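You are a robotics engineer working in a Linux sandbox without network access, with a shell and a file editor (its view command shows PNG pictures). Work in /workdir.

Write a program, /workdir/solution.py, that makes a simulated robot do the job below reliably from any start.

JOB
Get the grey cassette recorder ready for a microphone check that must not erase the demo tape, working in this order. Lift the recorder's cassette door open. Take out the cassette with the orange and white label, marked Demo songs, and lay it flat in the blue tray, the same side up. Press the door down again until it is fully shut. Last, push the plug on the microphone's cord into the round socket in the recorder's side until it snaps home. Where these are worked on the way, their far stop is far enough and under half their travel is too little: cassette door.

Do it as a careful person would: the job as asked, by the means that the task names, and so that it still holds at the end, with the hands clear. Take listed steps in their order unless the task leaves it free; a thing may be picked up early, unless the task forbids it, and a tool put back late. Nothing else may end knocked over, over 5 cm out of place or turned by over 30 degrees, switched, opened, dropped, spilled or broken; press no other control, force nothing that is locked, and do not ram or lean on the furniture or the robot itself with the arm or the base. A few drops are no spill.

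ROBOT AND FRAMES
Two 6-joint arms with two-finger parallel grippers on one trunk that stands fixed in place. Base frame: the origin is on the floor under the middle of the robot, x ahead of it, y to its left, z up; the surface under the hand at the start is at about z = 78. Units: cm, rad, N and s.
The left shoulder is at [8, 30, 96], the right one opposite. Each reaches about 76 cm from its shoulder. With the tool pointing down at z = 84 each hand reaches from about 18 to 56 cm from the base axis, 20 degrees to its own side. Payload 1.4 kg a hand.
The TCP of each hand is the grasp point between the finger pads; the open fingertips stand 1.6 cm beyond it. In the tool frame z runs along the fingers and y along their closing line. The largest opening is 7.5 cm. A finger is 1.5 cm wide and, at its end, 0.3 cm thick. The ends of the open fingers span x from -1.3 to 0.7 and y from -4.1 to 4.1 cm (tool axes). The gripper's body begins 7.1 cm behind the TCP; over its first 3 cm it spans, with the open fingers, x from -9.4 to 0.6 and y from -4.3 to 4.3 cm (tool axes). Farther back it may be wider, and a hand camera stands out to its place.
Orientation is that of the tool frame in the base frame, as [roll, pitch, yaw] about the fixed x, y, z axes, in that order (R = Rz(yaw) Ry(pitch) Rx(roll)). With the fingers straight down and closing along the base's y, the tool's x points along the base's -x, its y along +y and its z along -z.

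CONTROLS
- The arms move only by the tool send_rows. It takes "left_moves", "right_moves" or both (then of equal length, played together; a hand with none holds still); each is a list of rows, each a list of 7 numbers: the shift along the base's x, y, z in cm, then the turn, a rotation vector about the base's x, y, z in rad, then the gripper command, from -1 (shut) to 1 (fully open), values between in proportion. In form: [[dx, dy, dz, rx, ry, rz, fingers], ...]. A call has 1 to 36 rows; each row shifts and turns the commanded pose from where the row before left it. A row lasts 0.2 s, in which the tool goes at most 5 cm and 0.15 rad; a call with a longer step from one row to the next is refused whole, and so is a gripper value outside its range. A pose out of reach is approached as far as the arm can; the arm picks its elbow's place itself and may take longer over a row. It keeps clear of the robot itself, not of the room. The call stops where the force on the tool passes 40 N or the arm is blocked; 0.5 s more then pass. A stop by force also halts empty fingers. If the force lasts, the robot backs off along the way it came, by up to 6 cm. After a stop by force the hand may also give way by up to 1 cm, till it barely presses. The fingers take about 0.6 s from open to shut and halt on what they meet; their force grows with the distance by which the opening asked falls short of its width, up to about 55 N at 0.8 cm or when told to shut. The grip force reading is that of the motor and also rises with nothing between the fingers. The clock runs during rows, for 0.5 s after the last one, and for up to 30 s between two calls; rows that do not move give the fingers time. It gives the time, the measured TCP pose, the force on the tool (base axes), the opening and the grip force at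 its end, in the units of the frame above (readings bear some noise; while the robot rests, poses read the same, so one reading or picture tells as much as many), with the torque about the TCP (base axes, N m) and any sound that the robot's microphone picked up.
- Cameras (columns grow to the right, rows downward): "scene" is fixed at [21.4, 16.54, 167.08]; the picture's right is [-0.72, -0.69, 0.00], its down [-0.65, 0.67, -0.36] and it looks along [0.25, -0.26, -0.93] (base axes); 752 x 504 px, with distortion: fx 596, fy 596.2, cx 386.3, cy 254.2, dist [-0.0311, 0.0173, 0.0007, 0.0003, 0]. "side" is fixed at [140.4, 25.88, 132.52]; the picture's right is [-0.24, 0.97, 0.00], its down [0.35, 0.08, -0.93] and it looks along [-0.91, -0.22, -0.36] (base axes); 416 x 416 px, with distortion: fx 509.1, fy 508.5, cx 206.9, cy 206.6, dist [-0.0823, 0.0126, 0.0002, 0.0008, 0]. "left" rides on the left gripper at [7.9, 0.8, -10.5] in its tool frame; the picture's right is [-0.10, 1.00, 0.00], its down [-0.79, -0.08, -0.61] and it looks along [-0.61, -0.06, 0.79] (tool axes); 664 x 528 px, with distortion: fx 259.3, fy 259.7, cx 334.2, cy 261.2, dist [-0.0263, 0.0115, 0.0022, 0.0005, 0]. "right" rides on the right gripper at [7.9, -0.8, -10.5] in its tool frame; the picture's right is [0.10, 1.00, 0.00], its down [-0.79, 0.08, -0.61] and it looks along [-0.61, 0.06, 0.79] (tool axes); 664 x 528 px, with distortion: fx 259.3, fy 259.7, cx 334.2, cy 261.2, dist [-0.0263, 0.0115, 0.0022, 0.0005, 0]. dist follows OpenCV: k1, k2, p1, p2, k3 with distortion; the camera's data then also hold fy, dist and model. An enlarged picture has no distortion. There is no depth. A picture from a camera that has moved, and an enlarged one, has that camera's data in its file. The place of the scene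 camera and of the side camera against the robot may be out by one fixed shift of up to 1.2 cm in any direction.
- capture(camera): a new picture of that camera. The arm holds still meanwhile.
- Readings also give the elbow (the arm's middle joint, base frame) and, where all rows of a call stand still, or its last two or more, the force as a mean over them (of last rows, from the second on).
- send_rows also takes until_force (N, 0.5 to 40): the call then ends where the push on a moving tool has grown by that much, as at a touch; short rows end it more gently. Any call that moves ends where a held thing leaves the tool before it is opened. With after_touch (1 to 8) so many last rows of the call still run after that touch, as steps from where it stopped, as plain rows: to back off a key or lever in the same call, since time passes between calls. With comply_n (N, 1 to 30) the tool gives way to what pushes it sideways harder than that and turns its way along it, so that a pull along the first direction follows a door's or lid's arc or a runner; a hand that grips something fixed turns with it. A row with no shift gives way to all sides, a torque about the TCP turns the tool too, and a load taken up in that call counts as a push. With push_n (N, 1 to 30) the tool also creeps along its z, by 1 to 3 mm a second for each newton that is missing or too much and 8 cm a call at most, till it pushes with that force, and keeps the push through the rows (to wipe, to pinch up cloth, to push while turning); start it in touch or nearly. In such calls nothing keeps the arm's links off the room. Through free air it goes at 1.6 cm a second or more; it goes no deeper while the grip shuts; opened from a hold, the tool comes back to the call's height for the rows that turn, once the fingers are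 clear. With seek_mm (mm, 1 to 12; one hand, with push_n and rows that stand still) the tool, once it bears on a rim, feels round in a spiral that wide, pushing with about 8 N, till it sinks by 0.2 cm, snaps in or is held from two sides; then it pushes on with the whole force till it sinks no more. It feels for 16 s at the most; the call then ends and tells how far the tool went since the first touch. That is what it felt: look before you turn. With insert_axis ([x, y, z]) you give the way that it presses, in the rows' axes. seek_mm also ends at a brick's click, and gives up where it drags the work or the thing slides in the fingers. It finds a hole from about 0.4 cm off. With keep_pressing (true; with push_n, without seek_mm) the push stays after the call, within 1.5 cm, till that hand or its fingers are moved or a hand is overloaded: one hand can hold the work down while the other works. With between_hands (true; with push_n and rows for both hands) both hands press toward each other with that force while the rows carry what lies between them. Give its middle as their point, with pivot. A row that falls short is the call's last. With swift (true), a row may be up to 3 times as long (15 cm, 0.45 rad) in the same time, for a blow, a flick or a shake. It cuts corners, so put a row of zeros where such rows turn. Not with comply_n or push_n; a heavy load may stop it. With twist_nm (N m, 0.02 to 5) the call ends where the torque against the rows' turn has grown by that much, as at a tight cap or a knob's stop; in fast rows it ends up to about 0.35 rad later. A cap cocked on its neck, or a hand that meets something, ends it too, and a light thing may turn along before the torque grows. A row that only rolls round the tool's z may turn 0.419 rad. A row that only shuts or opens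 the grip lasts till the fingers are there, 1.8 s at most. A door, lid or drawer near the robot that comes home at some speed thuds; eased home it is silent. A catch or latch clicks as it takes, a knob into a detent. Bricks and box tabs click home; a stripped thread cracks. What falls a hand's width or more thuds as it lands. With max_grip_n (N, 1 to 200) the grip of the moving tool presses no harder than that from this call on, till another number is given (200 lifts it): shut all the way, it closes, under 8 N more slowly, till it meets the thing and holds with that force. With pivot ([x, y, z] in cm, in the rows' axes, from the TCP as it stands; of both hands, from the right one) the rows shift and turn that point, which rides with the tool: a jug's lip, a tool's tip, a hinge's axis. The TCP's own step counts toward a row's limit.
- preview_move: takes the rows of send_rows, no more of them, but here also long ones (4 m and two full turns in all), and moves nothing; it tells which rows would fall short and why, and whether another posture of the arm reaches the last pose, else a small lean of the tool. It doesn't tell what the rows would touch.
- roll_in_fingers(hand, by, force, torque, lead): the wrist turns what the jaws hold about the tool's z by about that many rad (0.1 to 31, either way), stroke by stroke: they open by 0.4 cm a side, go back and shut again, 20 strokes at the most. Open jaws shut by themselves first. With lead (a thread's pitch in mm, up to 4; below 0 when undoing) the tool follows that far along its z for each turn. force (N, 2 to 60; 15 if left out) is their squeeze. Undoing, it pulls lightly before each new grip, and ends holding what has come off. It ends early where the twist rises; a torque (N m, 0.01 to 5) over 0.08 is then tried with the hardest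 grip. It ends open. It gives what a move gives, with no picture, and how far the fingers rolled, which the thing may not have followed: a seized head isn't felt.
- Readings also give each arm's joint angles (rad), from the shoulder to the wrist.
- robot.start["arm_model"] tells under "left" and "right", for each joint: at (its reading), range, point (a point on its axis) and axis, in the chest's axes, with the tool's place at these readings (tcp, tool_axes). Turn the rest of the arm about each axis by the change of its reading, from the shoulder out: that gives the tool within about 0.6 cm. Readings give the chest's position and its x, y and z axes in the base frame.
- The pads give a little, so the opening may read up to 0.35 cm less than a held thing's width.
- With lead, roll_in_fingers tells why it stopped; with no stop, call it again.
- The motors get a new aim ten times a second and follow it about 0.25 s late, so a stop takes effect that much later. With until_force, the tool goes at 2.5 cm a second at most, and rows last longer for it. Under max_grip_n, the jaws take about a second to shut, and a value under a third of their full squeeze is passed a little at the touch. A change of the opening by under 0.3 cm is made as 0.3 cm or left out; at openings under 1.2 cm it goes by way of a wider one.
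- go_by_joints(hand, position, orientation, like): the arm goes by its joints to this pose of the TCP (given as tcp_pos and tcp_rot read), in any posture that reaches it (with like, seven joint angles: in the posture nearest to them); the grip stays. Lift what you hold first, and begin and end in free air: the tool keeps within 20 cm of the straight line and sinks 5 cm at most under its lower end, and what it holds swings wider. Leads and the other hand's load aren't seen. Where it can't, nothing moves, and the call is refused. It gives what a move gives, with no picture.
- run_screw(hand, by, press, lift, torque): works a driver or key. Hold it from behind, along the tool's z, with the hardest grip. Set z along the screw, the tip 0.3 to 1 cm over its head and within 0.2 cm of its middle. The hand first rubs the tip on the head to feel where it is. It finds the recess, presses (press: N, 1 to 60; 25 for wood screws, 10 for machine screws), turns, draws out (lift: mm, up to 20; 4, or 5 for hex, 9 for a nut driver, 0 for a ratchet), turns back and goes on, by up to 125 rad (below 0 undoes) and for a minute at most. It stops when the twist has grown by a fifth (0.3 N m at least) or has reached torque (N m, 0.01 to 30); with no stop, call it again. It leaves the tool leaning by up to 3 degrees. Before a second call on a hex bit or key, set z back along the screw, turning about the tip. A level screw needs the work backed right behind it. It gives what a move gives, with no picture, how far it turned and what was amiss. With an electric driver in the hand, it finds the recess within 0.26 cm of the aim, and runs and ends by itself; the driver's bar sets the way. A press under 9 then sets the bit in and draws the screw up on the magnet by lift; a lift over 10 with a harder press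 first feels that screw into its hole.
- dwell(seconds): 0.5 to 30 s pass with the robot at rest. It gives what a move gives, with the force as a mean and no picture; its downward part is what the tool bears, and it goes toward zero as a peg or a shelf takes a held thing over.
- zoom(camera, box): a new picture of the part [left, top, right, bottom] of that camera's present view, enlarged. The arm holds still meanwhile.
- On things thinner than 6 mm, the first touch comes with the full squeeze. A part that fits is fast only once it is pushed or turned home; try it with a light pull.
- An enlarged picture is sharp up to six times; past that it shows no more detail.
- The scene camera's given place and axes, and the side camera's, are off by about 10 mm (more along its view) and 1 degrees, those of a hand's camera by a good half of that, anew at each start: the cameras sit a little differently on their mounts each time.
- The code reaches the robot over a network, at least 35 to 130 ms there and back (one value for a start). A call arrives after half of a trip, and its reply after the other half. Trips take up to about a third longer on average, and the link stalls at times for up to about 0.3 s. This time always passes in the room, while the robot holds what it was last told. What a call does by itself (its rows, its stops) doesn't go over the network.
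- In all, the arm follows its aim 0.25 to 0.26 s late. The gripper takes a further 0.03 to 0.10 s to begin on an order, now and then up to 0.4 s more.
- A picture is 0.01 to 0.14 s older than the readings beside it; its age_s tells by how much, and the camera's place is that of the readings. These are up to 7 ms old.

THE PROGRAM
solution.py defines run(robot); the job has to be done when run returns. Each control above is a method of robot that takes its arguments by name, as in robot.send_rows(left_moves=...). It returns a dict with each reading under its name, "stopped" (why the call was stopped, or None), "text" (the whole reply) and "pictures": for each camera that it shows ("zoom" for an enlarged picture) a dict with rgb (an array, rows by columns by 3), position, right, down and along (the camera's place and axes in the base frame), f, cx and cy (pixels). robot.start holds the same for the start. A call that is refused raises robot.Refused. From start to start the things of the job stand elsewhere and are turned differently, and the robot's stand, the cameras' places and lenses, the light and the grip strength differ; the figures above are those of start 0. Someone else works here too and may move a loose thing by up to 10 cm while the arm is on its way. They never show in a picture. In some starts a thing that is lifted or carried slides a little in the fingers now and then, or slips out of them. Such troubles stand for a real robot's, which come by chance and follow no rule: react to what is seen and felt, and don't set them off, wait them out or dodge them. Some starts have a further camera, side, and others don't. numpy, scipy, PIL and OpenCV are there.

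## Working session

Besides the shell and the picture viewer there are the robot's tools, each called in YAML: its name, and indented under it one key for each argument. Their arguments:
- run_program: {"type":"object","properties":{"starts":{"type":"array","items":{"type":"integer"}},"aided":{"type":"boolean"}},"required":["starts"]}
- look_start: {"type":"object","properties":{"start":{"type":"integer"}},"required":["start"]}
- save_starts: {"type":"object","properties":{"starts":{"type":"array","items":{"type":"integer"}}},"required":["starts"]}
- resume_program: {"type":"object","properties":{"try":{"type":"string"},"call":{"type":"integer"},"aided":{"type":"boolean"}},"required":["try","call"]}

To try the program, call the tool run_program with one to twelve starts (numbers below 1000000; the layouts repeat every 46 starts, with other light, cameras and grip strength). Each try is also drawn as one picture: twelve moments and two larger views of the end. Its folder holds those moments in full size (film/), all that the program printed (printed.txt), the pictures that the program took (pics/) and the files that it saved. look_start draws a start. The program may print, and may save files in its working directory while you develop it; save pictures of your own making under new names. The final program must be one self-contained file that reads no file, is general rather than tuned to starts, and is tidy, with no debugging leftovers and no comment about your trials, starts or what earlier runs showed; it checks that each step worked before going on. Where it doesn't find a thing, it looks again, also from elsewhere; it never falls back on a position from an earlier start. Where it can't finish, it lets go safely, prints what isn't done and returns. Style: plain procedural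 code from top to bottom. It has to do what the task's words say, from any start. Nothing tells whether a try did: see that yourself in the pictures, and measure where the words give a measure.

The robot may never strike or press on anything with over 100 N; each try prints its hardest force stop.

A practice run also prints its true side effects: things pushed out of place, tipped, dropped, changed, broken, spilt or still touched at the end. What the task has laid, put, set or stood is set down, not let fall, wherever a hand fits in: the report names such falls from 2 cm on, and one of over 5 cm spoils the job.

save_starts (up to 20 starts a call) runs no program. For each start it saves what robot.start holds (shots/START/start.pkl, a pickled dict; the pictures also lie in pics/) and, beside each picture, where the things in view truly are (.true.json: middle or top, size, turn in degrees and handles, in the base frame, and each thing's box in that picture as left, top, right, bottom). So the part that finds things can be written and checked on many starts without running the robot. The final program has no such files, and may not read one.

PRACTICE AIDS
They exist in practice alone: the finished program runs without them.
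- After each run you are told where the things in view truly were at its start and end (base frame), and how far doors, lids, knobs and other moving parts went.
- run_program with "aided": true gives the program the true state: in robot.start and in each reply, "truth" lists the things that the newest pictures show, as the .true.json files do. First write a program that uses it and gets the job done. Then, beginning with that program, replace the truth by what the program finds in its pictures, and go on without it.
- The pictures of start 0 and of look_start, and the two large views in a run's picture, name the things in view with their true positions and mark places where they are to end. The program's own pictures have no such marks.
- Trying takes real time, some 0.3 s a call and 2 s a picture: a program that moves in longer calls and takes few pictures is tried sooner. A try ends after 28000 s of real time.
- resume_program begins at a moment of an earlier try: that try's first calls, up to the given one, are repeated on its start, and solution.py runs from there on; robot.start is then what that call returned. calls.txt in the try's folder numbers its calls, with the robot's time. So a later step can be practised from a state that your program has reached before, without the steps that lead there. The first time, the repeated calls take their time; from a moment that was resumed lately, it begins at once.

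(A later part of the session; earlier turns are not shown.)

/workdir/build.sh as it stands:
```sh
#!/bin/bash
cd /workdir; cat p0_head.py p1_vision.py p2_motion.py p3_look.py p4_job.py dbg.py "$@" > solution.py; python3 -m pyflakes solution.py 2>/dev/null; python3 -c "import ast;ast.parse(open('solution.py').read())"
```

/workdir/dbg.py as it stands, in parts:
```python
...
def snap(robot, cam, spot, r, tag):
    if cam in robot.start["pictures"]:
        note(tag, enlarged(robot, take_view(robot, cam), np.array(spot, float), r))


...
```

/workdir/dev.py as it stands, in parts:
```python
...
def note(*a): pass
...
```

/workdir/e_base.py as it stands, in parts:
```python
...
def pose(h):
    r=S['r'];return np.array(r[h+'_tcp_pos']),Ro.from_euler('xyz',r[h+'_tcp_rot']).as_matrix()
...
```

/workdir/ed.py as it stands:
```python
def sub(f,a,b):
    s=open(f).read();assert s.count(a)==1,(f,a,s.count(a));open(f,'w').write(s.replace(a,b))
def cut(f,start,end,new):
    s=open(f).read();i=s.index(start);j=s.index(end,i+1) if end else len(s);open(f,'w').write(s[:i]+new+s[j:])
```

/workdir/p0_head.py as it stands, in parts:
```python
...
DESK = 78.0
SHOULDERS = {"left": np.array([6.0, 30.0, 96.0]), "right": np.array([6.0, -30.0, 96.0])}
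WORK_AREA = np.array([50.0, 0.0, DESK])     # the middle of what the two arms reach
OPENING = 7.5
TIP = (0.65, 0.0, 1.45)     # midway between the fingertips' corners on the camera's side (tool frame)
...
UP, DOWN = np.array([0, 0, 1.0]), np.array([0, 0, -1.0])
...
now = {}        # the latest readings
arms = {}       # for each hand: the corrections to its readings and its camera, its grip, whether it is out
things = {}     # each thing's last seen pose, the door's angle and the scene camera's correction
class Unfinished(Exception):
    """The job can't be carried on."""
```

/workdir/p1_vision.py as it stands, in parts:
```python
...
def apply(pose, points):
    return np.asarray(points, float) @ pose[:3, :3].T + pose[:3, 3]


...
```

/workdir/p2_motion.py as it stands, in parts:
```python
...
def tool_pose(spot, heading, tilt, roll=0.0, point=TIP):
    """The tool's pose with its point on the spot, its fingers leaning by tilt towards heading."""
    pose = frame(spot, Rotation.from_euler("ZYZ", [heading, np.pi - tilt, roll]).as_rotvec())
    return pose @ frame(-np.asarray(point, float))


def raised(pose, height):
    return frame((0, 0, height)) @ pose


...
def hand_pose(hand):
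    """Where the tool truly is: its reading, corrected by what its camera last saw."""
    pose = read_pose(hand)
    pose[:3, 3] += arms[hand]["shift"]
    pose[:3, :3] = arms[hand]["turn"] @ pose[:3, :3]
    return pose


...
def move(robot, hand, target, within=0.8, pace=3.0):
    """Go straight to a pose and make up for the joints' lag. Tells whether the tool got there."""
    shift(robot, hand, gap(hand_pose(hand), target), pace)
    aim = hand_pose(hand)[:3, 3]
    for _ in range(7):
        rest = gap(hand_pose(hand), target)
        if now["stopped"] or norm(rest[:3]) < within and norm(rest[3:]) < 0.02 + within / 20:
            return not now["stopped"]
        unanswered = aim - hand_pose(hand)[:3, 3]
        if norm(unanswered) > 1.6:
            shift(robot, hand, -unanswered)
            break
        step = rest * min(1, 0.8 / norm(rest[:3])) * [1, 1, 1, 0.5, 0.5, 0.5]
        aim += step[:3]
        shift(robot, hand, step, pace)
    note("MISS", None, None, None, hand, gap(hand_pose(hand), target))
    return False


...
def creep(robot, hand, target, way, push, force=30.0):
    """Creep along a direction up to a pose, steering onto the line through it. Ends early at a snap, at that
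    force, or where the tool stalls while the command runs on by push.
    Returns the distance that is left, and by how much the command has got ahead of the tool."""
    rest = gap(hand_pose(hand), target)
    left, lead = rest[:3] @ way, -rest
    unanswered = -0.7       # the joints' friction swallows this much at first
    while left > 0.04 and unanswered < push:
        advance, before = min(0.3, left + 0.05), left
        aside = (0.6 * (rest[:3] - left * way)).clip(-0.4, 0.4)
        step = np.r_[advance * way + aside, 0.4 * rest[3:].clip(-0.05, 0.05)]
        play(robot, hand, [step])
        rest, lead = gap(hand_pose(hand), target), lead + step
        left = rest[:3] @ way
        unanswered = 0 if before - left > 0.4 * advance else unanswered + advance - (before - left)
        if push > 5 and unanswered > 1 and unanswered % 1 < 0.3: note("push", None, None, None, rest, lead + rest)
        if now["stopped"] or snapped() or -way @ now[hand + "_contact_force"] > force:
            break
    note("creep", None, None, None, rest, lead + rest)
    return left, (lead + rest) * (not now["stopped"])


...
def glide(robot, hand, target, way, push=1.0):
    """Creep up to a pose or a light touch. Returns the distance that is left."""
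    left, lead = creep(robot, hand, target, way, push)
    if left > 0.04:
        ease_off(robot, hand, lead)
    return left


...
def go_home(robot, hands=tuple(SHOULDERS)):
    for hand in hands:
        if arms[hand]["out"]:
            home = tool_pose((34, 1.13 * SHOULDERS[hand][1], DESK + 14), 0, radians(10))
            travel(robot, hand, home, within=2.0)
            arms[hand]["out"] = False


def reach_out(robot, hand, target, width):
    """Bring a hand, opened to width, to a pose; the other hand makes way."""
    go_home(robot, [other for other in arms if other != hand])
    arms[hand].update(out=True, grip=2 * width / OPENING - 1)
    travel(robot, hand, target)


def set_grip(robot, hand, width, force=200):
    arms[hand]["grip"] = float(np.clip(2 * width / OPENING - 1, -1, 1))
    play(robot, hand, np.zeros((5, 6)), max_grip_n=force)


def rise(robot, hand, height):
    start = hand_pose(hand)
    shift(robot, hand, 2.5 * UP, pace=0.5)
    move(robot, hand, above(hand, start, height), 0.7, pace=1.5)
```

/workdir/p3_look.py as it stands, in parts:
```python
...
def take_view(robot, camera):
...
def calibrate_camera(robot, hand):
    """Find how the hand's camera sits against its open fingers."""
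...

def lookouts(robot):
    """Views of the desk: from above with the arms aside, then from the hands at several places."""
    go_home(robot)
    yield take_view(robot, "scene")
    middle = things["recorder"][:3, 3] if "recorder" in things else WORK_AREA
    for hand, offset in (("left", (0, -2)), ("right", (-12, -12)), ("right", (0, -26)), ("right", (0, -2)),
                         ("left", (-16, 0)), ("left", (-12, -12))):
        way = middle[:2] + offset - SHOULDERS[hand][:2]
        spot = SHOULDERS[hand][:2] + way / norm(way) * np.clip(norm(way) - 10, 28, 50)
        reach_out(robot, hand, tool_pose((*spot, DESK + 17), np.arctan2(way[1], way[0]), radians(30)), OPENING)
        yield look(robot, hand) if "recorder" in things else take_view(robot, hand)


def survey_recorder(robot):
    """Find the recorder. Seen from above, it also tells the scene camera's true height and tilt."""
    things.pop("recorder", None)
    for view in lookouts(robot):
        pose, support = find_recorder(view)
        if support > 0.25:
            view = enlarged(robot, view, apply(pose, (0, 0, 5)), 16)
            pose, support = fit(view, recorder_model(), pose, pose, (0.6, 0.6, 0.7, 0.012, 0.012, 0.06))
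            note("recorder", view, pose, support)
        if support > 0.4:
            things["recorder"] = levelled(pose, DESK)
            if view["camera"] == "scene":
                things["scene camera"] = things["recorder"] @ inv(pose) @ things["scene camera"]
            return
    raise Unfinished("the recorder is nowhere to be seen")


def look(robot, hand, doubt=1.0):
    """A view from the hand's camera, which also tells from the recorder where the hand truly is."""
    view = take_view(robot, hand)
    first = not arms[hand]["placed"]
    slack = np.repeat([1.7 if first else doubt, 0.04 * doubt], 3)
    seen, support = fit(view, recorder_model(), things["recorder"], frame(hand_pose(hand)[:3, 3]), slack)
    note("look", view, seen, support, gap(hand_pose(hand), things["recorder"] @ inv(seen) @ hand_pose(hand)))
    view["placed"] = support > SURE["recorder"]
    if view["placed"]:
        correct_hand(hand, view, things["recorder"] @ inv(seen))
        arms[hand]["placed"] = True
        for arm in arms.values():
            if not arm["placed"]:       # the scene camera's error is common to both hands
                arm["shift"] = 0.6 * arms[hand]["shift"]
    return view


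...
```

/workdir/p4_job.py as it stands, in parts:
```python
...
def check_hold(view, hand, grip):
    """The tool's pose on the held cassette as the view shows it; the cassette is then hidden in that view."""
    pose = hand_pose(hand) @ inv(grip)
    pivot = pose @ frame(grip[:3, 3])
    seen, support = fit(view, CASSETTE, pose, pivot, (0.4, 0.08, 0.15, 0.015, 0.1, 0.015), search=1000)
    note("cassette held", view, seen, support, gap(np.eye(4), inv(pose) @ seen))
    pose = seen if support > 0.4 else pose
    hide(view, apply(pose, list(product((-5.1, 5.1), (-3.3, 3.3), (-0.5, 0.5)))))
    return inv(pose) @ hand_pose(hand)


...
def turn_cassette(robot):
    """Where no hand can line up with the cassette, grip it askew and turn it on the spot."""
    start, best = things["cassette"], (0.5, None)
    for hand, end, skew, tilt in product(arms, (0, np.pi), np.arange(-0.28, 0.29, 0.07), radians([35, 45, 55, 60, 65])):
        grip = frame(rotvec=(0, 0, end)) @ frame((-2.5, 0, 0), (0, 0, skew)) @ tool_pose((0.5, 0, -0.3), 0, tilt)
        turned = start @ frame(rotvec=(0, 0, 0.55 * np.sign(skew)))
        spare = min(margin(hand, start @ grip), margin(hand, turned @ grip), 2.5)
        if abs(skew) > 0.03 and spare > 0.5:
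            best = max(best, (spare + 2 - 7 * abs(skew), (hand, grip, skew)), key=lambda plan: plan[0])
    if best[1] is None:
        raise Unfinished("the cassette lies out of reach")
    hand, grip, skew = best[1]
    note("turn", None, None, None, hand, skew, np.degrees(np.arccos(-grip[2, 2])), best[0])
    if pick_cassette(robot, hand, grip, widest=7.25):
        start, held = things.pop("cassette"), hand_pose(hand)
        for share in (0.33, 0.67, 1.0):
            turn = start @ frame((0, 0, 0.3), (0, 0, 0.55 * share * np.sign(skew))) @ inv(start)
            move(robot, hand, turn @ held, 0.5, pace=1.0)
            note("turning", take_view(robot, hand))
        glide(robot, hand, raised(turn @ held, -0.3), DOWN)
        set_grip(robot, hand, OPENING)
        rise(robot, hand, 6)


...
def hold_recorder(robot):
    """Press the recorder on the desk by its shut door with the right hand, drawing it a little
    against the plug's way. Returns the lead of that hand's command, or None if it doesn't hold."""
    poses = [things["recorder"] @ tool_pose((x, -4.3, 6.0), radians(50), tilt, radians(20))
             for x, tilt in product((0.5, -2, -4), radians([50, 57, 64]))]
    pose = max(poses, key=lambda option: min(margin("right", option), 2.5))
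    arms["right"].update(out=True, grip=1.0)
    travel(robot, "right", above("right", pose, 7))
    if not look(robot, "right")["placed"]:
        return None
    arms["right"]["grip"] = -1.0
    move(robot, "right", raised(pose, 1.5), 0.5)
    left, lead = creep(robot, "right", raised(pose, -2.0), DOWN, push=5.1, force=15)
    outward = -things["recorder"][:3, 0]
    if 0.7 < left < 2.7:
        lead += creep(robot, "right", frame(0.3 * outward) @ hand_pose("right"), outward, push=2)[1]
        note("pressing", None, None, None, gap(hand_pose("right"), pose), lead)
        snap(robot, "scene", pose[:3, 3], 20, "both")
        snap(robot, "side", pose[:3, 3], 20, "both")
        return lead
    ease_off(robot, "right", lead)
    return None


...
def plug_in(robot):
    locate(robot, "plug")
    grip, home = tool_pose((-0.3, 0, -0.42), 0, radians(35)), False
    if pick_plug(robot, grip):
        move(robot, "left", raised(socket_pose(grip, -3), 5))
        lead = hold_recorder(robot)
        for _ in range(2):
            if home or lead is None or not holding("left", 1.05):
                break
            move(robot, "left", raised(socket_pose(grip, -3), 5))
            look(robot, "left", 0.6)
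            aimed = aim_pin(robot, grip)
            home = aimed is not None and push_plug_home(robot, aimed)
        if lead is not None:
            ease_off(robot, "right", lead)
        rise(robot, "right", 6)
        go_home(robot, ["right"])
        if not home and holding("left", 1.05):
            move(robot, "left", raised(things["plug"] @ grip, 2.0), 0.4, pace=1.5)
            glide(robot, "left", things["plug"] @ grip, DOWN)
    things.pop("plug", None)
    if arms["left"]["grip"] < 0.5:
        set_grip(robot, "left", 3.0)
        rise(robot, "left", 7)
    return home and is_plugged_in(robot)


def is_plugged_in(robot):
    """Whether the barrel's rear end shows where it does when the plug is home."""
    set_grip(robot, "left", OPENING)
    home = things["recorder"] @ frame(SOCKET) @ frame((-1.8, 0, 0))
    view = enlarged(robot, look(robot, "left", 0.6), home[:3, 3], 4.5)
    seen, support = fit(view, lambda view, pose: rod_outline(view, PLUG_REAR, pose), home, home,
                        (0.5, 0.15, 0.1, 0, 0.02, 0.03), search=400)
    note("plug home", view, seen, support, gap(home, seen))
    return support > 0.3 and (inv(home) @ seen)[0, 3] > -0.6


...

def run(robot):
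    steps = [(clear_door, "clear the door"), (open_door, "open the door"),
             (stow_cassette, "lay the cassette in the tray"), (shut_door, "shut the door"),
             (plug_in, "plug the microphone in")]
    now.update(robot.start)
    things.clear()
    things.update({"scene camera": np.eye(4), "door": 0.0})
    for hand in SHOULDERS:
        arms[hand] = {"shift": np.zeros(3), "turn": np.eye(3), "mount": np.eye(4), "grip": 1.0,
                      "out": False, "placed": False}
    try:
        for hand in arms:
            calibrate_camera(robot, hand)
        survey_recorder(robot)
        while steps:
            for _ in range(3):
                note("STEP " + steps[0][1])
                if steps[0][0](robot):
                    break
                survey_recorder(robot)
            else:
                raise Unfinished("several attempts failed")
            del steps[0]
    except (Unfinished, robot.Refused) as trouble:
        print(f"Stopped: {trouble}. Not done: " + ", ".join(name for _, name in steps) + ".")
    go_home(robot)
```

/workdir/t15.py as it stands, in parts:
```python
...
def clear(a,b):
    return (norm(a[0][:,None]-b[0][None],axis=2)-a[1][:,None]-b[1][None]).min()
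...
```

View /workdir/runs/019_start23/film.png

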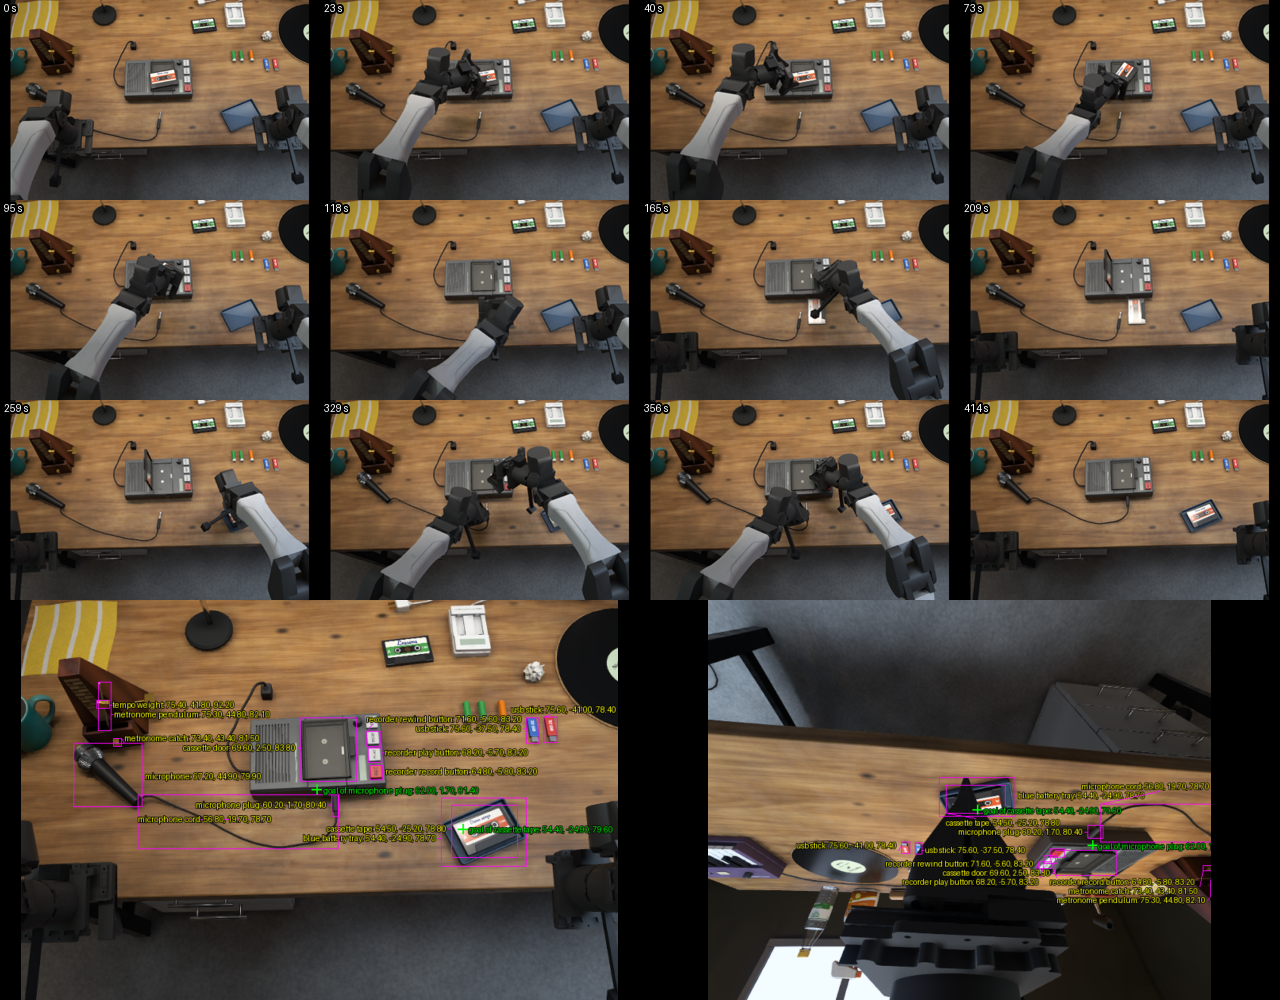

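```bash
cd /workdir; python3 lg.py 019_start23 5:37 -f | cut -c1-190 | sed 's/ r:7.*//'; python3 lg.py 019_start23 15 19 31 33
```

```text
5 t2.6 plan   l:7.49[0.2, 0.6, -0.1]
6 t2.6 turn  left 0.28 65.00 2.54 l:7.49[0.2, 0.6, -0.1]
7 t19.4 look left [71.39  0.5  82.82] y0.6 0.25 [-3.6  1.  -5.2] [-1.4 -2.2 -0.7] l:7.49[2.7, -0.4, 1.5]
8 t19.4 cassette left [67.78  2.56 85.08] y-80.7 0.79 l:7.49[2.7, -0.4, 1.5]
9 t27.2 recorder scene [68.09  1.16 78.04] y-0.2 0.73 l:7.49[2.0, 1.5, 0.1]
10 t27.2 STEP clear the door   l:7.49[2.0, 1.5, 0.1]
11 t27.2 plan   l:7.49[2.0, 1.5, 0.1]
12 t27.2 turn  left 0.28 65.00 2.54 l:7.49[2.0, 1.5, 0.1]
13 t38.1 look left [67.84  1.32 78.05] y-1.2 0.21 [ 0.34 -0.02 -0.08] [-0.7  0.7  1. ] l:7.49[-12.1, 2.7, -0.2]
14 t38.1 cassette left [67.77  2.64 84.91] y-80.7 0.82 l:7.49[-12.1, 2.7, -0.2]
15 t41.8 cassette near left [67.59  2.28 84.83] y-80.4 0.51 [0.18 0.37 0.08] [-0.   0.1 -0.2] l:7.49[-13.3, 2.0, 0.9]
16 t56.7 creep  [-0.24  0.09 -0.09] [0.8 1.  0.3] [-0.84  0.37 -1.14] [1.6 2.8 0.8] l:7.49[7.2, -1.6, 1.1]
17 t59.8 gripped   l:6.34[-1.1, 1.3, 1.5]
18 t61.6 turning left  l:6.34[9.3, -0.8, -1.4]
19 t62.9 turning left  l:6.34[7.5, -0.5, -0.9]
20 t64.2 turning left  l:6.34[10.4, -2.5, -2.4]
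21 t71.9 creep  [-0.11  0.07 -0.13] [0.3 0.5 0. ] [-0.22 -0.02 -1.87] [ 0.8  1.2 -0.7] l:6.34[-1.4, 0.5, 3.9]
22 t82.3 recorder scene [68.08  1.16 78.01] y-0.2 0.75 l:7.49[5.5, -0.7, 0.4]
23 t82.3 STEP clear the door   l:7.49[5.5, -0.7, 0.4]
24 t82.3 cassette scene [67.8  -1.05 84.34] y-35.2 0.88 l:7.49[5.5, -0.7, 0.4]
25 t82.3 plan  left 55.00 l:7.49[5.5, -0.7, 0.4]
26 t95.1 look left [69.62  5.02 78.79] y-0.6 0.55 [-1.17 -3.85 -0.62] [-0.2  1.4  0.4] l:7.49[-10.7, 5.0, -0.3]
27 t95.1 cassette left [67.77 -1.04 84.47] y-35.1 0.80 l:7.49[-10.7, 5.0, -0.3]
28 t98.5 cassette near left [67.92 -0.87 84.47] y-34.9 0.53 [-0.15 -0.18 -0.  ] [ 0.1  0.1 -0.2] l:7.49[-10.5, 3.7, 1.2]
29 t107.4 creep  [ 0.01 -0.08  0.01] [-0.1 -0.2  0. ] [-0.28  0.22 -0.6 ] [0.2 0.6 0.5] l:7.49[-3.4, 0.5, 2.2]
30 t109.6 gripped   l:6.26[-6.6, 2.9, 1.7]
31 t116.0 cassette held left [54.53 -3.89 85.19] y0.0 0.44 [0.03 0.01 0.55] [ 0.1 -8.3 -0. ] l:6.26[-2.0, 1.9, 1.9]
32 t121.1 MISS  left [0.39 0.14 1.7 ] [0.7 0.2 0.2] l:6.26[5.7, -6.3, -1.3]
33 t121.1 cassette held left [55.57 -5.16 79.92] y-0.4 0.22 [-0.18 -0.   -0.24] [ 0.1  3.1 -0.1] l:6.26[5.7, -6.3, -1.3]
34 t133.5 creep  [-0.17  0.22 -0.35] [0.1 0.8 0.2] [ 0.88  1.11 -2.65] [0.1 0.1 1.2] l:6.26[-6.9, -1.2, 8.0]
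35 t141.5 look left [67.98  1.05 77.75] y0.3 0.66 [-0.    0.2   0.12] [ 0.2 -0.4 -0.4] l:6.86[5.5, -5.6, -1.5]
36 t141.5 cassette left [55.83 -5.08 78.44] y-0.3 0.71 l:6.86[5.5, -5.6, -1.5]
```

View /workdir/v/d.png

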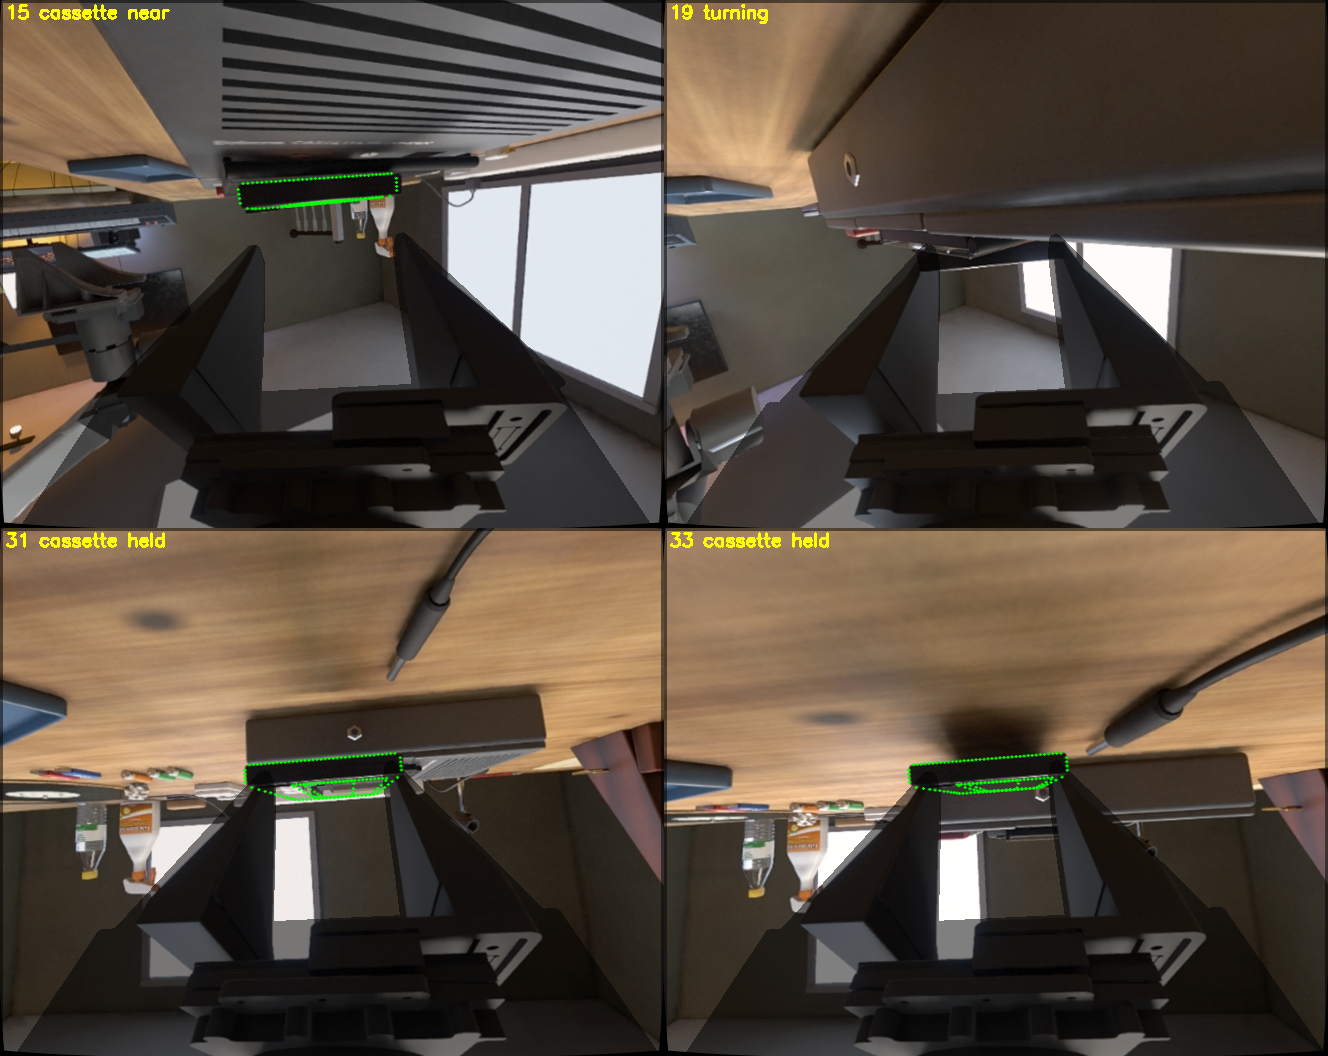

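```bash
cd /workdir; python3 - <<'E'
from ed import *
sub('p2_motion.py','if norm(unanswered) > 1.6:','if norm(unanswered) > 2.3:')
sub('p2_motion.py','for _ in range(7):','for _ in range(8):')
sub('p2_motion.py','unanswered = -0.7 ','unanswered = -1.2 ')
cut('p3_look.py','def lookouts(','def survey_recorder','''def look_out(robot, hand, offset):
    """A view from high above, towards a place at this offset from the recorder."""
    middle = things["recorder"][:3, 3] if "recorder" in things else WORK_AREA
    way = middle[:2] + offset - SHOULDERS[hand][:2]
    spot = SHOULDERS[hand][:2] + way / norm(way) * np.clip(norm(way) - 10, 28, 50)
    reach_out(robot, hand, tool_pose((*spot, DESK + 17), np.arctan2(way[1], way[0]), radians(30)), OPENING)
    return look(robot, hand) if "recorder" in things else take_view(robot, hand)


def lookouts(robot):
    """Views of the desk: from above with the arms aside, then from the hands at several places."""
    go_home(robot)
    yield take_view(robot, "scene")
    for hand, offset in (("left", (0, -2)), ("right", (-12, -12)), ("right", (0, -26)), ("right", (0, -2)),
                         ("left", (-16, 0)), ("left", (-12, -12))):
        yield look_out(robot, hand, offset)


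''')
sub('p3_look.py','''        arms[hand]["placed"] = True
        for arm in arms.values():
            if not arm["placed"]:       # the scene camera's error is common to both hands
                arm["shift"] = 0.6 * arms[hand]["shift"]
''','''        arms[hand]["placed"] = True
''')
sub('p3_look.py','''    first = not arms[hand]["placed"]
    slack = np.repeat([1.7 if first else doubt, 0.04 * doubt], 3)
''','''    slack = np.repeat([doubt if arms[hand]["placed"] else 1.7, 0.04 * doubt], 3)
''')
sub('p4_job.py','pose = seen if support > 0.4 else pose','pose = seen if support > 0.5 else pose')
sub('p4_job.py','return support > 0.3 and (inv','return support > 0.2 and (inv')
sub('p4_job.py','set_grip(robot, "left", 3.0)','set_grip(robot, "left", 4.0)')
cut('p4_job.py','def run(robot):',None,'''def take_bearings(robot):
    """Let each hand see the recorder, which ties its readings to the other cameras."""
    for hand in arms:
        for offset in ((0, -2), (-6, 3)):
            if not arms[hand]["placed"]:
                look_out(robot, hand, offset)
    return all(arm["placed"] for arm in arms.values())


def let_go(robot):
    """Set down whatever a hand still holds, and take the hands away."""
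    for hand in arms:
        if arms[hand]["grip"] == -1 and now[hand + "_width"] > 0.7:
            glide(robot, hand, raised(hand_pose(hand), DESK - apply(hand_pose(hand), TIP)[2]), DOWN)
            set_grip(robot, hand, now[hand + "_width"] + 1)
            rise(robot, hand, 6)
    go_home(robot)


def run(robot):
    steps = [(take_bearings, 3, "find the recorder"), (clear_door, 8, "clear the door"), (open_door, 5, "open the door"),
             (stow_cassette, 8, "lay the cassette in the tray"), (shut_door, 5, "shut the door"),
             (plug_in, 5, "plug the microphone in")]
    now.update(robot.start)
    things.clear()
    things.update({"scene camera": np.eye(4), "door": 0.0})
    for hand in SHOULDERS:
        arms[hand] = {"shift": np.zeros(3), "turn": np.eye(3), "mount": np.eye(4), "grip": 1.0,
                      "out": False, "placed": False}
    try:
        for hand in arms:
            calibrate_camera(robot, hand)
        survey_recorder(robot)
        while steps:
            step, attempts, _ = steps[0]
            for _ in range(min(attempts, 4)):
                note("STEP " + steps[0][2])
                if step(robot):
                    break
                survey_recorder(robot)
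            else:
                raise Unfinished(f"{attempts} attempts failed")
            del steps[0]
    except (Unfinished, robot.Refused) as trouble:
        print(f"Stopped: {trouble}. Not done: " + ", ".join(name for *_, name in steps) + ".")
    let_go(robot)
''')
sub('p4_job.py','''        snap(robot, "scene", pose[:3, 3], 20, "both")
        snap(robot, "side", pose[:3, 3], 20, "both")
''','')
sub('p4_job.py','''            note("turning", take_view(robot, hand))
''','')
E
./build.sh
```

```text
(no output)
```

run_program:
  starts: [1,2,3,4,5,6]

```text
start 1: the program ran to its end; ended at 316 s after 310 calls; force stops 0; side effects: none; picture: runs/020_start1/film.png
truly, at the start (base frame, cm): cassette door middle [54.0, 7.6, 83.8], turned to -0.0 degrees (shut 0.0, open 100.0); cassette tape middle [55.1, 8.0, 84.5], turned 39.0 degrees; blue battery tray middle [46.7, -24.7, 78.7], turned 32.0 degrees; microphone plug middle [37.2, 10.1, 78.6], turned -100.0 degrees; recorder microphone socket middle [46.5, 7.0, 80.4], turned -90.0 degrees; microphone cord middle [35.6, 29.4, 79.0]; recorder mains cord middle [60.9, 24.1, 81.5]; usb stick middle [60.6, -32.5, 78.4], turned 90.0 degrees; usb stick middle [60.6, -36.0, 78.4], turned 90.0 degrees; cassette recorder middle [54.0, 10.0, 80.5], turned 0.0 degrees; rechargeable battery middle [64.0, -27.0, 78.7], turned -180.0 degrees; tempo weight middle [60.4, 46.7, 92.2], slid to 4.0 (shut 0.0, open 8.5); rechargeable battery middle [64.0, -23.0, 78.7], turned -180.0 degrees; metronome catch middle [58.4, 48.4, 81.5], slid to 1.59 (shut 0.0, open 1.6); microphone middle [48.6, 52.8, 79.9], turned 145.0 degrees; rechargeable battery middle [64.0, -20.0, 78.7], turned -180.0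 degrees
truly, at the end (base frame, cm): cassette door middle [54.0, 7.6, 83.8], turned to -0.0 degrees (shut 0.0, open 100.0); cassette tape middle [46.6, -24.9, 78.8], turned 31.0 degrees; blue battery tray middle [46.6, -24.9, 78.7], turned 32.0 degrees; microphone plug middle [44.5, 7.0, 80.4], turned -90.0 degrees; recorder microphone socket middle [46.5, 7.0, 80.4], turned -90.0 degrees; microphone cord middle [41.4, 25.0, 78.7]; tempo weight middle [60.4, 46.7, 92.2], slid to 4.0 (shut 0.0, open 8.5); microphone middle [52.2, 50.0, 79.9], turned -98.0 degrees; recorder mains cord middle [61.0, 24.2, 81.5]; metronome catch middle [58.4, 48.4, 81.5], slid to 1.59 (shut 0.0, open 1.6); usb stick middle [60.6, -32.5, 78.4], turned 90.0 degrees; usb stick middle [60.6, -36.0, 78.4], turned 90.0 degrees; metronome pendulum middle [60.3, 49.8, 82.1], turned to 16.8 degrees (shut -36.0, open 36.0); cassette recorder middle [54.0, 10.0, 80.5], turned 0.0 degrees; rechargeable battery middle [64.0, -27.0, 78.7], turned -180.0 degrees; metronome winding key middle [66.5, 42.9, 83.0], turned to -0.0 degrees (shut 0.0, open 360.0)
truly, parts that move: cassette door turns from 0 (shut) to 100 (open) degrees: -0 at the start, -0 to 97.8 on the way, -0 at the end; tempo weight slides from 0 (shut) to 85 (open) mm: 40 at the start, 40 to 40 on the way, 40 at the end; metronome catch slides from 0 (shut) to 16 (open) mm: 15.9 at the start, 15.9 to 15.9 on the way, 15.9 at the end; recorder record button slides from 0 (shut) to 3 (open) mm: -0 at the start, -0 to -0 on the way, -0 at the end; recorder play button slides from 0 (shut) to 3 (open) mm: -0 at the start, -0 to -0 on the way, -0 at the end; recorder rewind button slides from 0 (shut) to 3 (open) mm: -0 at the start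, -0 to -0 on the way, -0 at the end; recorder volume knob turns from 0 (shut) to 270 (open) degrees: 135 at the start, 135 to 135 on the way, 135 at the end; recorder stop button slides from 0 (shut) to 3 (open) mm: -0 at the start, -0 to -0 on the way, -0 at the end

start 2: the program ran to its end; ended at 316 s after 312 calls; force stops 0; side effects: none; picture: runs/020_start2/film.png
truly, at the start (base frame, cm): cassette door middle [54.0, 12.6, 83.8], turned to -0.0 degrees (shut 0.0, open 100.0); cassette tape middle [53.8, 11.6, 84.5], turned -27.0 degrees; blue battery tray middle [52.0, -18.3, 78.7], turned 97.0 degrees; microphone plug middle [37.2, 15.1, 78.6], turned -100.0 degrees; recorder microphone socket middle [46.5, 12.0, 80.4], turned -90.0 degrees; microphone cord middle [35.6, 34.4, 79.0]; cassette recorder middle [54.0, 15.0, 80.5], turned 0.0 degrees; recorder mains cord middle [60.9, 29.1, 81.5]; usb stick middle [60.6, -31.0, 78.4], turned 90.0 degrees; usb stick middle [60.6, -27.5, 78.4], turned 90.0 degrees; recorder record button middle [48.9, 4.4, 83.2], slid to -0.0 (shut 0.0, open 0.3); rechargeable battery middle [64.0, -22.0, 78.7], turned -180.0 degrees; recorder play button middle [52.3, 4.4, 83.2], slid to -0.0 (shut 0.0, open 0.3); rechargeable battery middle [64.0, -18.0, 78.7], turned -180.0 degrees; tempo weight middle [60.4, 51.7, 92.2], slid to 4.0 (shut 0.0, open 8.5); recorder volume knob middle [59.2, 7.0, 83.7], turned to 135.0 degrees (shut 0.0, open 270.0)
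truly, at the end (base frame, cm): cassette door middle [54.0, 12.6, 83.8], turned to -0.0 degrees (shut 0.0, open 100.0); cassette tape middle [51.7, -18.3, 78.8], turned 96.0 degrees; blue battery tray middle [51.8, -18.4, 78.7], turned 96.0 degrees; microphone plug middle [44.5, 12.0, 80.4], turned -90.0 degrees; recorder microphone socket middle [46.5, 12.0, 80.4], turned -90.0 degrees; microphone cord middle [41.4, 29.9, 78.7]; cassette recorder middle [54.0, 15.0, 80.5], turned 0.0 degrees; recorder mains cord middle [60.9, 29.1, 81.5]; usb stick middle [60.6, -31.0, 78.4], turned 90.0 degrees; usb stick middle [60.6, -27.5, 78.4], turned 90.0 degrees; recorder record button middle [48.9, 4.4, 83.2], slid to -0.0 (shut 0.0, open 0.3); recorder play button middle [52.3, 4.4, 83.2], slid to -0.0 (shut 0.0, open 0.3); rechargeable battery middle [64.0, -22.0, 78.7], turned -180.0 degrees; recorder rewind button middle [55.7, 4.4, 83.2], slid to -0.0 (shut 0.0, open 0.3); recorder volume knob middle [59.2, 7.0, 83.7], turned to 135.0 degrees (shut 0.0, open 270.0); rechargeable battery middle [64.0, -18.0, 78.7], turned -180.0 degrees
truly, parts that move: cassette door turns from 0 (shut) to 100 (open) degrees: -0 at the start, -0 to 97.8 on the way, -0 at the end; recorder record button slides from 0 (shut) to 3 (open) mm: -0 at the start, -0 to -0 on the way, -0 at the end; recorder play button slides from 0 (shut) to 3 (open) mm: -0 at the start, -0 to -0 on the way, -0 at the end; tempo weight slides from 0 (shut) to 85 (open) mm: 40 at the start, 40 to 40 on the way, 40 at the end; recorder volume knob turns from 0 (shut) to 270 (open) degrees: 135 at the start, 135 to 135 on the way, 135 at the end; recorder rewind button slides from 0 (shut) to 3 (open) mm: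 -0 at the start, -0 to -0 on the way, -0 at the end; recorder stop button slides from 0 (shut) to 3 (open) mm: -0 at the start, -0 to -0 on the way, -0 at the end; metronome winding key turns from 0 (shut) to 360 (open) degrees: -0 at the start, -0 to -0 on the way, -0 at the end

start 3: the program ran to its end; ended at 339 s after 315 calls; force stops 0; side effects: none; picture: runs/020_start3/film.png
truly, at the start (base frame, cm): cassette door middle [64.0, -2.4, 83.8], turned to -0.0 degrees (shut 0.0, open 100.0); cassette tape middle [64.0, -2.0, 84.5], turned 0.0 degrees; blue battery tray middle [49.5, -25.2, 78.7], turned -69.0 degrees; microphone plug middle [47.2, 0.1, 78.6], turned -100.0 degrees; recorder microphone socket middle [56.5, -3.0, 80.4], turned -90.0 degrees; microphone cord middle [45.6, 19.4, 79.0]; microphone middle [58.6, 42.8, 79.9], turned 145.0 degrees; recorder record button middle [58.9, -10.6, 83.2], slid to -0.0 (shut 0.0, open 0.3); recorder play button middle [62.3, -10.6, 83.2], slid to -0.0 (shut 0.0, open 0.3); metronome catch middle [68.4, 38.4, 81.5], slid to 1.59 (shut 0.0, open 1.6); tempo weight middle [70.4, 36.7, 92.2], slid to 4.0 (shut 0.0, open 8.5); recorder rewind button middle [65.7, -10.6, 83.2], slid to -0.0 (shut 0.0, open 0.3); metronome pendulum middle [70.3, 39.8, 82.1], turned to 16.8 degrees (shut -36.0, open 36.0); usb stick middle [70.6, -42.5, 78.4], turned 90.0 degrees; recorder mains cord middle [70.9, 14.1, 81.5]; recorder stop button middle [69.1, -10.6, 83.2], slid to -0.0 (shut 0.0, open 0.3)
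truly, at the end (base frame, cm): cassette door middle [64.0, -2.4, 83.8], turned to -0.0 degrees (shut 0.0, open 100.0); cassette tape middle [49.4, -25.1, 78.8], turned -67.0 degrees; blue battery tray middle [49.2, -25.2, 78.7], turned -69.0 degrees; microphone plug middle [54.5, -3.0, 80.4], turned -90.0 degrees; recorder microphone socket middle [56.5, -3.0, 80.4], turned -90.0 degrees; microphone cord middle [51.4, 14.9, 78.7]; microphone middle [62.2, 40.0, 79.9], turned -96.0 degrees; recorder record button middle [58.9, -10.6, 83.2], slid to -0.0 (shut 0.0, open 0.3); tempo weight middle [70.4, 36.7, 92.2], slid to 4.0 (shut 0.0, open 8.5); metronome catch middle [68.4, 38.4, 81.5], slid to 1.59 (shut 0.0, open 1.6); recorder play button middle [62.3, -10.6, 83.2], slid to -0.0 (shut 0.0, open 0.3); metronome pendulum middle [70.3, 39.8, 82.1], turned to 16.8 degrees (shut -36.0, open 36.0); recorder rewind button middle [65.7, -10.6, 83.2], slid to -0.0 (shut 0.0, open 0.3); usb stick middle [70.6, -42.5, 78.4], turned 90.0 degrees; usb stick middle [70.6, -46.0, 78.4], turned 90.0 degrees; rechargeable battery middle [74.0, -33.0, 78.7], turned -180.0 degrees
truly, parts that move: cassette door turns from 0 (shut) to 100 (open) degrees: -0 at the start, -0 to 100 on the way, -0 at the end; recorder record button slides from 0 (shut) to 3 (open) mm: -0 at the start, -0 to -0 on the way, -0 at the end; recorder play button slides from 0 (shut) to 3 (open) mm: -0 at the start, -0 to -0 on the way, -0 at the end; metronome catch slides from 0 (shut) to 16 (open) mm: 15.9 at the start, 15.9 to 15.9 on the way, 15.9 at the end; tempo weight slides from 0 (shut) to 85 (open) mm: 40 at the start, 40 to 40 on the way, 40 at the end; recorder rewind button slides from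 0 (shut) to 3 (open) mm: -0 at the start, -0 to -0 on the way, -0 at the end; metronome pendulum turns from -36 (shut) to 36 (open) degrees: 16.8 at the start, 16.8 to 16.8 on the way, 16.8 at the end; recorder stop button slides from 0 (shut) to 3 (open) mm: -0 at the start, -0 to -0 on the way, -0 at the end

start 4: the program ran to its end; ended at 326 s after 310 calls; force stops 0; side effects: none; picture: runs/020_start4/film.png
truly, at the start (base frame, cm): cassette door middle [64.0, 7.6, 83.8], turned to -0.0 degrees (shut 0.0, open 100.0); cassette tape middle [64.9, 6.5, 84.5], turned 1.0 degrees; blue battery tray middle [51.5, -10.6, 78.7], turned -86.0 degrees; microphone plug middle [47.2, 10.1, 78.6], turned -100.0 degrees; recorder microphone socket middle [56.5, 7.0, 80.4], turned -90.0 degrees; microphone cord middle [45.6, 29.4, 79.0]; cassette recorder middle [64.0, 10.0, 80.5], turned 0.0 degrees; recorder mains cord middle [70.9, 24.1, 81.5]; usb stick middle [70.6, -32.5, 78.4], turned 90.0 degrees; microphone middle [58.6, 52.8, 79.9], turned 145.0 degrees; usb stick middle [70.6, -36.0, 78.4], turned 90.0 degrees; metronome catch middle [68.4, 48.4, 81.5], slid to 1.59 (shut 0.0, open 1.6); tempo weight middle [70.4, 46.7, 92.2], slid to 4.0 (shut 0.0, open 8.5); recorder record button middle [58.9, -0.6, 83.2], slid to -0.0 (shut 0.0, open 0.3); rechargeable battery middle [74.0, -27.0, 78.7], turned -180.0 degrees; rechargeable battery middle [74.0, -23.0, 78.7], turned -180.0 degrees
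truly, at the end (base frame, cm): cassette door middle [64.0, 7.6, 83.8], turned to -0.0 degrees (shut 0.0, open 100.0); cassette tape middle [51.1, -10.7, 78.8], turned 94.0 degrees; blue battery tray middle [51.4, -10.7, 78.7], turned -87.0 degrees; microphone plug middle [54.5, 7.0, 80.4], turned -90.0 degrees; recorder microphone socket middle [56.5, 7.0, 80.4], turned -90.0 degrees; microphone cord middle [51.4, 24.9, 78.7]; microphone middle [62.2, 49.9, 79.9], turned -86.0 degrees; cassette recorder middle [64.0, 10.0, 80.5], turned 0.0 degrees; recorder mains cord middle [70.9, 24.1, 81.5]; metronome catch middle [68.4, 48.4, 81.5], slid to 1.59 (shut 0.0, open 1.6); usb stick middle [70.6, -32.5, 78.4], turned 90.0 degrees; usb stick middle [70.6, -36.0, 78.4], turned 90.0 degrees; recorder record button middle [58.9, -0.6, 83.2], slid to -0.0 (shut 0.0, open 0.3)
truly, parts that move: cassette door turns from 0 (shut) to 100 (open) degrees: -0 at the start, -0 to 99.7 on the way, -0 at the end; metronome catch slides from 0 (shut) to 16 (open) mm: 15.9 at the start, 15.9 to 15.9 on the way, 15.9 at the end; tempo weight slides from 0 (shut) to 85 (open) mm: 40 at the start, 40 to 40 on the way, 40 at the end; recorder record button slides from 0 (shut) to 3 (open) mm: -0 at the start, -0 to -0 on the way, -0 at the end; recorder play button slides from 0 (shut) to 3 (open) mm: -0 at the start, -0 to -0 on the way, -0 at the end; recorder rewind button slides from 0 (shut) to 3 (open) mm: -0 at the start, -0 to -0 on the way, -0 at the end; recorder volume knob turns from 0 (shut) to 270 (open) degrees: 135 at the start, 135 to 135 on the way, 135 at the end; recorder stop button slides from 0 (shut) to 3 (open) mm: -0 at the start, -0 to -0 on the way, -0 at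 the end

start 5: the program ran to its end; ended at 430 s after 411 calls; force stops 0; side effects: none; picture: runs/020_start5/film.png
truly, at the start (base frame, cm): cassette door middle [64.0, 7.6, 83.8], turned to -0.0 degrees (shut 0.0, open 100.0); cassette tape middle [61.9, 9.2, 84.5], turned -171.0 degrees; blue battery tray middle [53.0, -16.0, 78.7], turned -79.0 degrees; microphone plug middle [47.2, 10.1, 78.6], turned -100.0 degrees; recorder microphone socket middle [56.5, 7.0, 80.4], turned -90.0 degrees; microphone cord middle [45.6, 29.4, 79.0]; microphone middle [58.6, 52.8, 79.9], turned 145.0 degrees; recorder mains cord middle [70.9, 24.1, 81.5]; cassette recorder middle [64.0, 10.0, 80.5], turned 0.0 degrees; usb stick middle [70.6, -32.5, 78.4], turned 90.0 degrees; usb stick middle [70.6, -36.0, 78.4], turned 90.0 degrees; metronome catch middle [68.4, 48.4, 81.5], slid to 1.59 (shut 0.0, open 1.6); tempo weight middle [70.4, 46.7, 92.2], slid to 4.0 (shut 0.0, open 8.5); recorder record button middle [58.9, -0.6, 83.2], slid to -0.0 (shut 0.0, open 0.3); rechargeable battery middle [74.0, -27.0, 78.7], turned -180.0 degrees; rechargeable battery middle [74.0, -23.0, 78.7], turned -180.0 degrees
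truly, at the end (base frame, cm): cassette door middle [64.1, 7.6, 83.8], turned to -0.0 degrees (shut 0.0, open 100.0); cassette tape middle [52.7, -16.0, 78.8], turned -79.0 degrees; blue battery tray middle [52.9, -16.0, 78.7], turned -79.0 degrees; microphone plug middle [54.6, 6.9, 80.4], turned -90.0 degrees; recorder microphone socket middle [56.6, 7.0, 80.4], turned -90.0 degrees; microphone cord middle [51.5, 24.9, 78.7]; microphone middle [62.2, 50.0, 79.9], turned -95.0 degrees; tempo weight middle [70.4, 46.7, 92.2], slid to 4.0 (shut 0.0, open 8.5); metronome catch middle [68.4, 48.4, 81.5], slid to 1.59 (shut 0.0, open 1.6); usb stick middle [70.6, -32.5, 78.4], turned 90.0 degrees; usb stick middle [70.6, -36.0, 78.4], turned 90.0 degrees; recorder mains cord middle [71.0, 24.1, 81.5]; cassette recorder middle [64.1, 10.0, 80.5], turned 0.0 degrees; metronome pendulum middle [70.3, 49.8, 82.1], turned to 16.8 degrees (shut -36.0, open 36.0); recorder record button middle [59.0, -0.6, 83.2], slid to -0.0 (shut 0.0, open 0.3); rechargeable battery middle [74.0, -27.0, 78.7], turned -180.0 degrees
truly, parts that move: cassette door turns from 0 (shut) to 100 (open) degrees: -0 at the start, -0 to 97.3 on the way, -0 at the end; metronome catch slides from 0 (shut) to 16 (open) mm: 15.9 at the start, 15.9 to 15.9 on the way, 15.9 at the end; tempo weight slides from 0 (shut) to 85 (open) mm: 40 at the start, 40 to 40 on the way, 40 at the end; recorder record button slides from 0 (shut) to 3 (open) mm: -0 at the start, -0 to -0 on the way, -0 at the end; recorder play button slides from 0 (shut) to 3 (open) mm: -0 at the start, -0 to -0 on the way, -0 at the end; recorder rewind button slides from 0 (shut) to 3 (open) mm: -0 at the start, -0 to -0 on the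 way, -0 at the end; recorder volume knob turns from 0 (shut) to 270 (open) degrees: 135 at the start, 135 to 135 on the way, 135 at the end; recorder stop button slides from 0 (shut) to 3 (open) mm: -0 at the start, -0 to -0 on the way, -0 at the end

start 6: the program ran to its end; ended at 338 s after 309 calls; force stops 0; side effects: none; picture: runs/020_start6/film.png
truly, at the start (base frame, cm): cassette door middle [59.0, 7.6, 83.8], turned to -0.0 degrees (shut 0.0, open 100.0); cassette tape middle [58.9, 6.9, 84.5], turned -75.0 degrees; blue battery tray middle [54.2, -18.6, 78.7], turned -112.0 degrees; microphone plug middle [42.2, 10.1, 78.6], turned -100.0 degrees; recorder microphone socket middle [51.5, 7.0, 80.4], turned -90.0 degrees; microphone cord middle [40.6, 29.4, 79.0]; recorder mains cord middle [65.9, 24.1, 81.5]; usb stick middle [65.6, -32.5, 78.4], turned 90.0 degrees; usb stick middle [65.6, -36.0, 78.4], turned 90.0 degrees; cassette recorder middle [59.0, 10.0, 80.5], turned 0.0 degrees; microphone middle [53.6, 52.8, 79.9], turned 145.0 degrees; tempo weight middle [65.4, 46.7, 92.2], slid to 4.0 (shut 0.0, open 8.5); metronome catch middle [63.4, 48.4, 81.5], slid to 1.59 (shut 0.0, open 1.6); rechargeable battery middle [69.0, -27.0, 78.7], turned -180.0 degrees; rechargeable battery middle [69.0, -23.0, 78.7], turned -180.0 degrees; rechargeable battery middle [69.0, -20.0, 78.7], turned -180.0 degrees
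truly, at the end (base frame, cm): cassette door middle [59.0, 7.6, 83.8], turned to -0.0 degrees (shut 0.0, open 100.0); cassette tape middle [53.9, -18.4, 78.8], turned 66.0 degrees; blue battery tray middle [53.7, -18.7, 78.7], turned -113.0 degrees; microphone plug middle [49.5, 7.0, 80.4], turned -90.0 degrees; recorder microphone socket middle [51.5, 7.0, 80.4], turned -90.0 degrees; microphone cord middle [46.4, 24.9, 78.7]; microphone middle [57.2, 50.0, 79.9], turned -85.0 degrees; tempo weight middle [65.4, 46.8, 92.2], slid to 4.0 (shut 0.0, open 8.5); usb stick middle [65.6, -32.5, 78.4], turned 90.0 degrees; usb stick middle [65.6, -36.0, 78.4], turned 90.0 degrees; metronome catch middle [63.4, 48.4, 81.5], slid to 1.59 (shut 0.0, open 1.6); recorder mains cord middle [65.9, 24.1, 81.5]; metronome pendulum middle [65.3, 49.8, 82.1], turned to 16.8 degrees (shut -36.0, open 36.0); cassette recorder middle [59.0, 10.0, 80.5], turned 0.0 degrees; rechargeable battery middle [69.0, -27.0, 78.7], turned -180.0 degrees; rechargeable battery middle [69.0, -23.0, 78.7], turned -180.0 degrees
truly, parts that move: cassette door turns from 0 (shut) to 100 (open) degrees: -0 at the start, -0 to 97.9 on the way, -0 at the end; tempo weight slides from 0 (shut) to 85 (open) mm: 40 at the start, 40 to 40 on the way, 40 at the end; metronome catch slides from 0 (shut) to 16 (open) mm: 15.9 at the start, 15.9 to 15.9 on the way, 15.9 at the end; recorder record button slides from 0 (shut) to 3 (open) mm: -0 at the start, -0 to -0 on the way, -0 at the end; recorder play button slides from 0 (shut) to 3 (open) mm: -0 at the start, -0 to -0 on the way, -0 at the end; recorder rewind button slides from 0 (shut) to 3 (open) mm: -0 at the start, -0 to -0 on the way, -0 at the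 end; recorder volume knob turns from 0 (shut) to 270 (open) degrees: 135 at the start, 135 to 135 on the way, 135 at the end; recorder stop button slides from 0 (shut) to 3 (open) mm: -0 at the start, -0 to -0 on the way, -0 at the end
```

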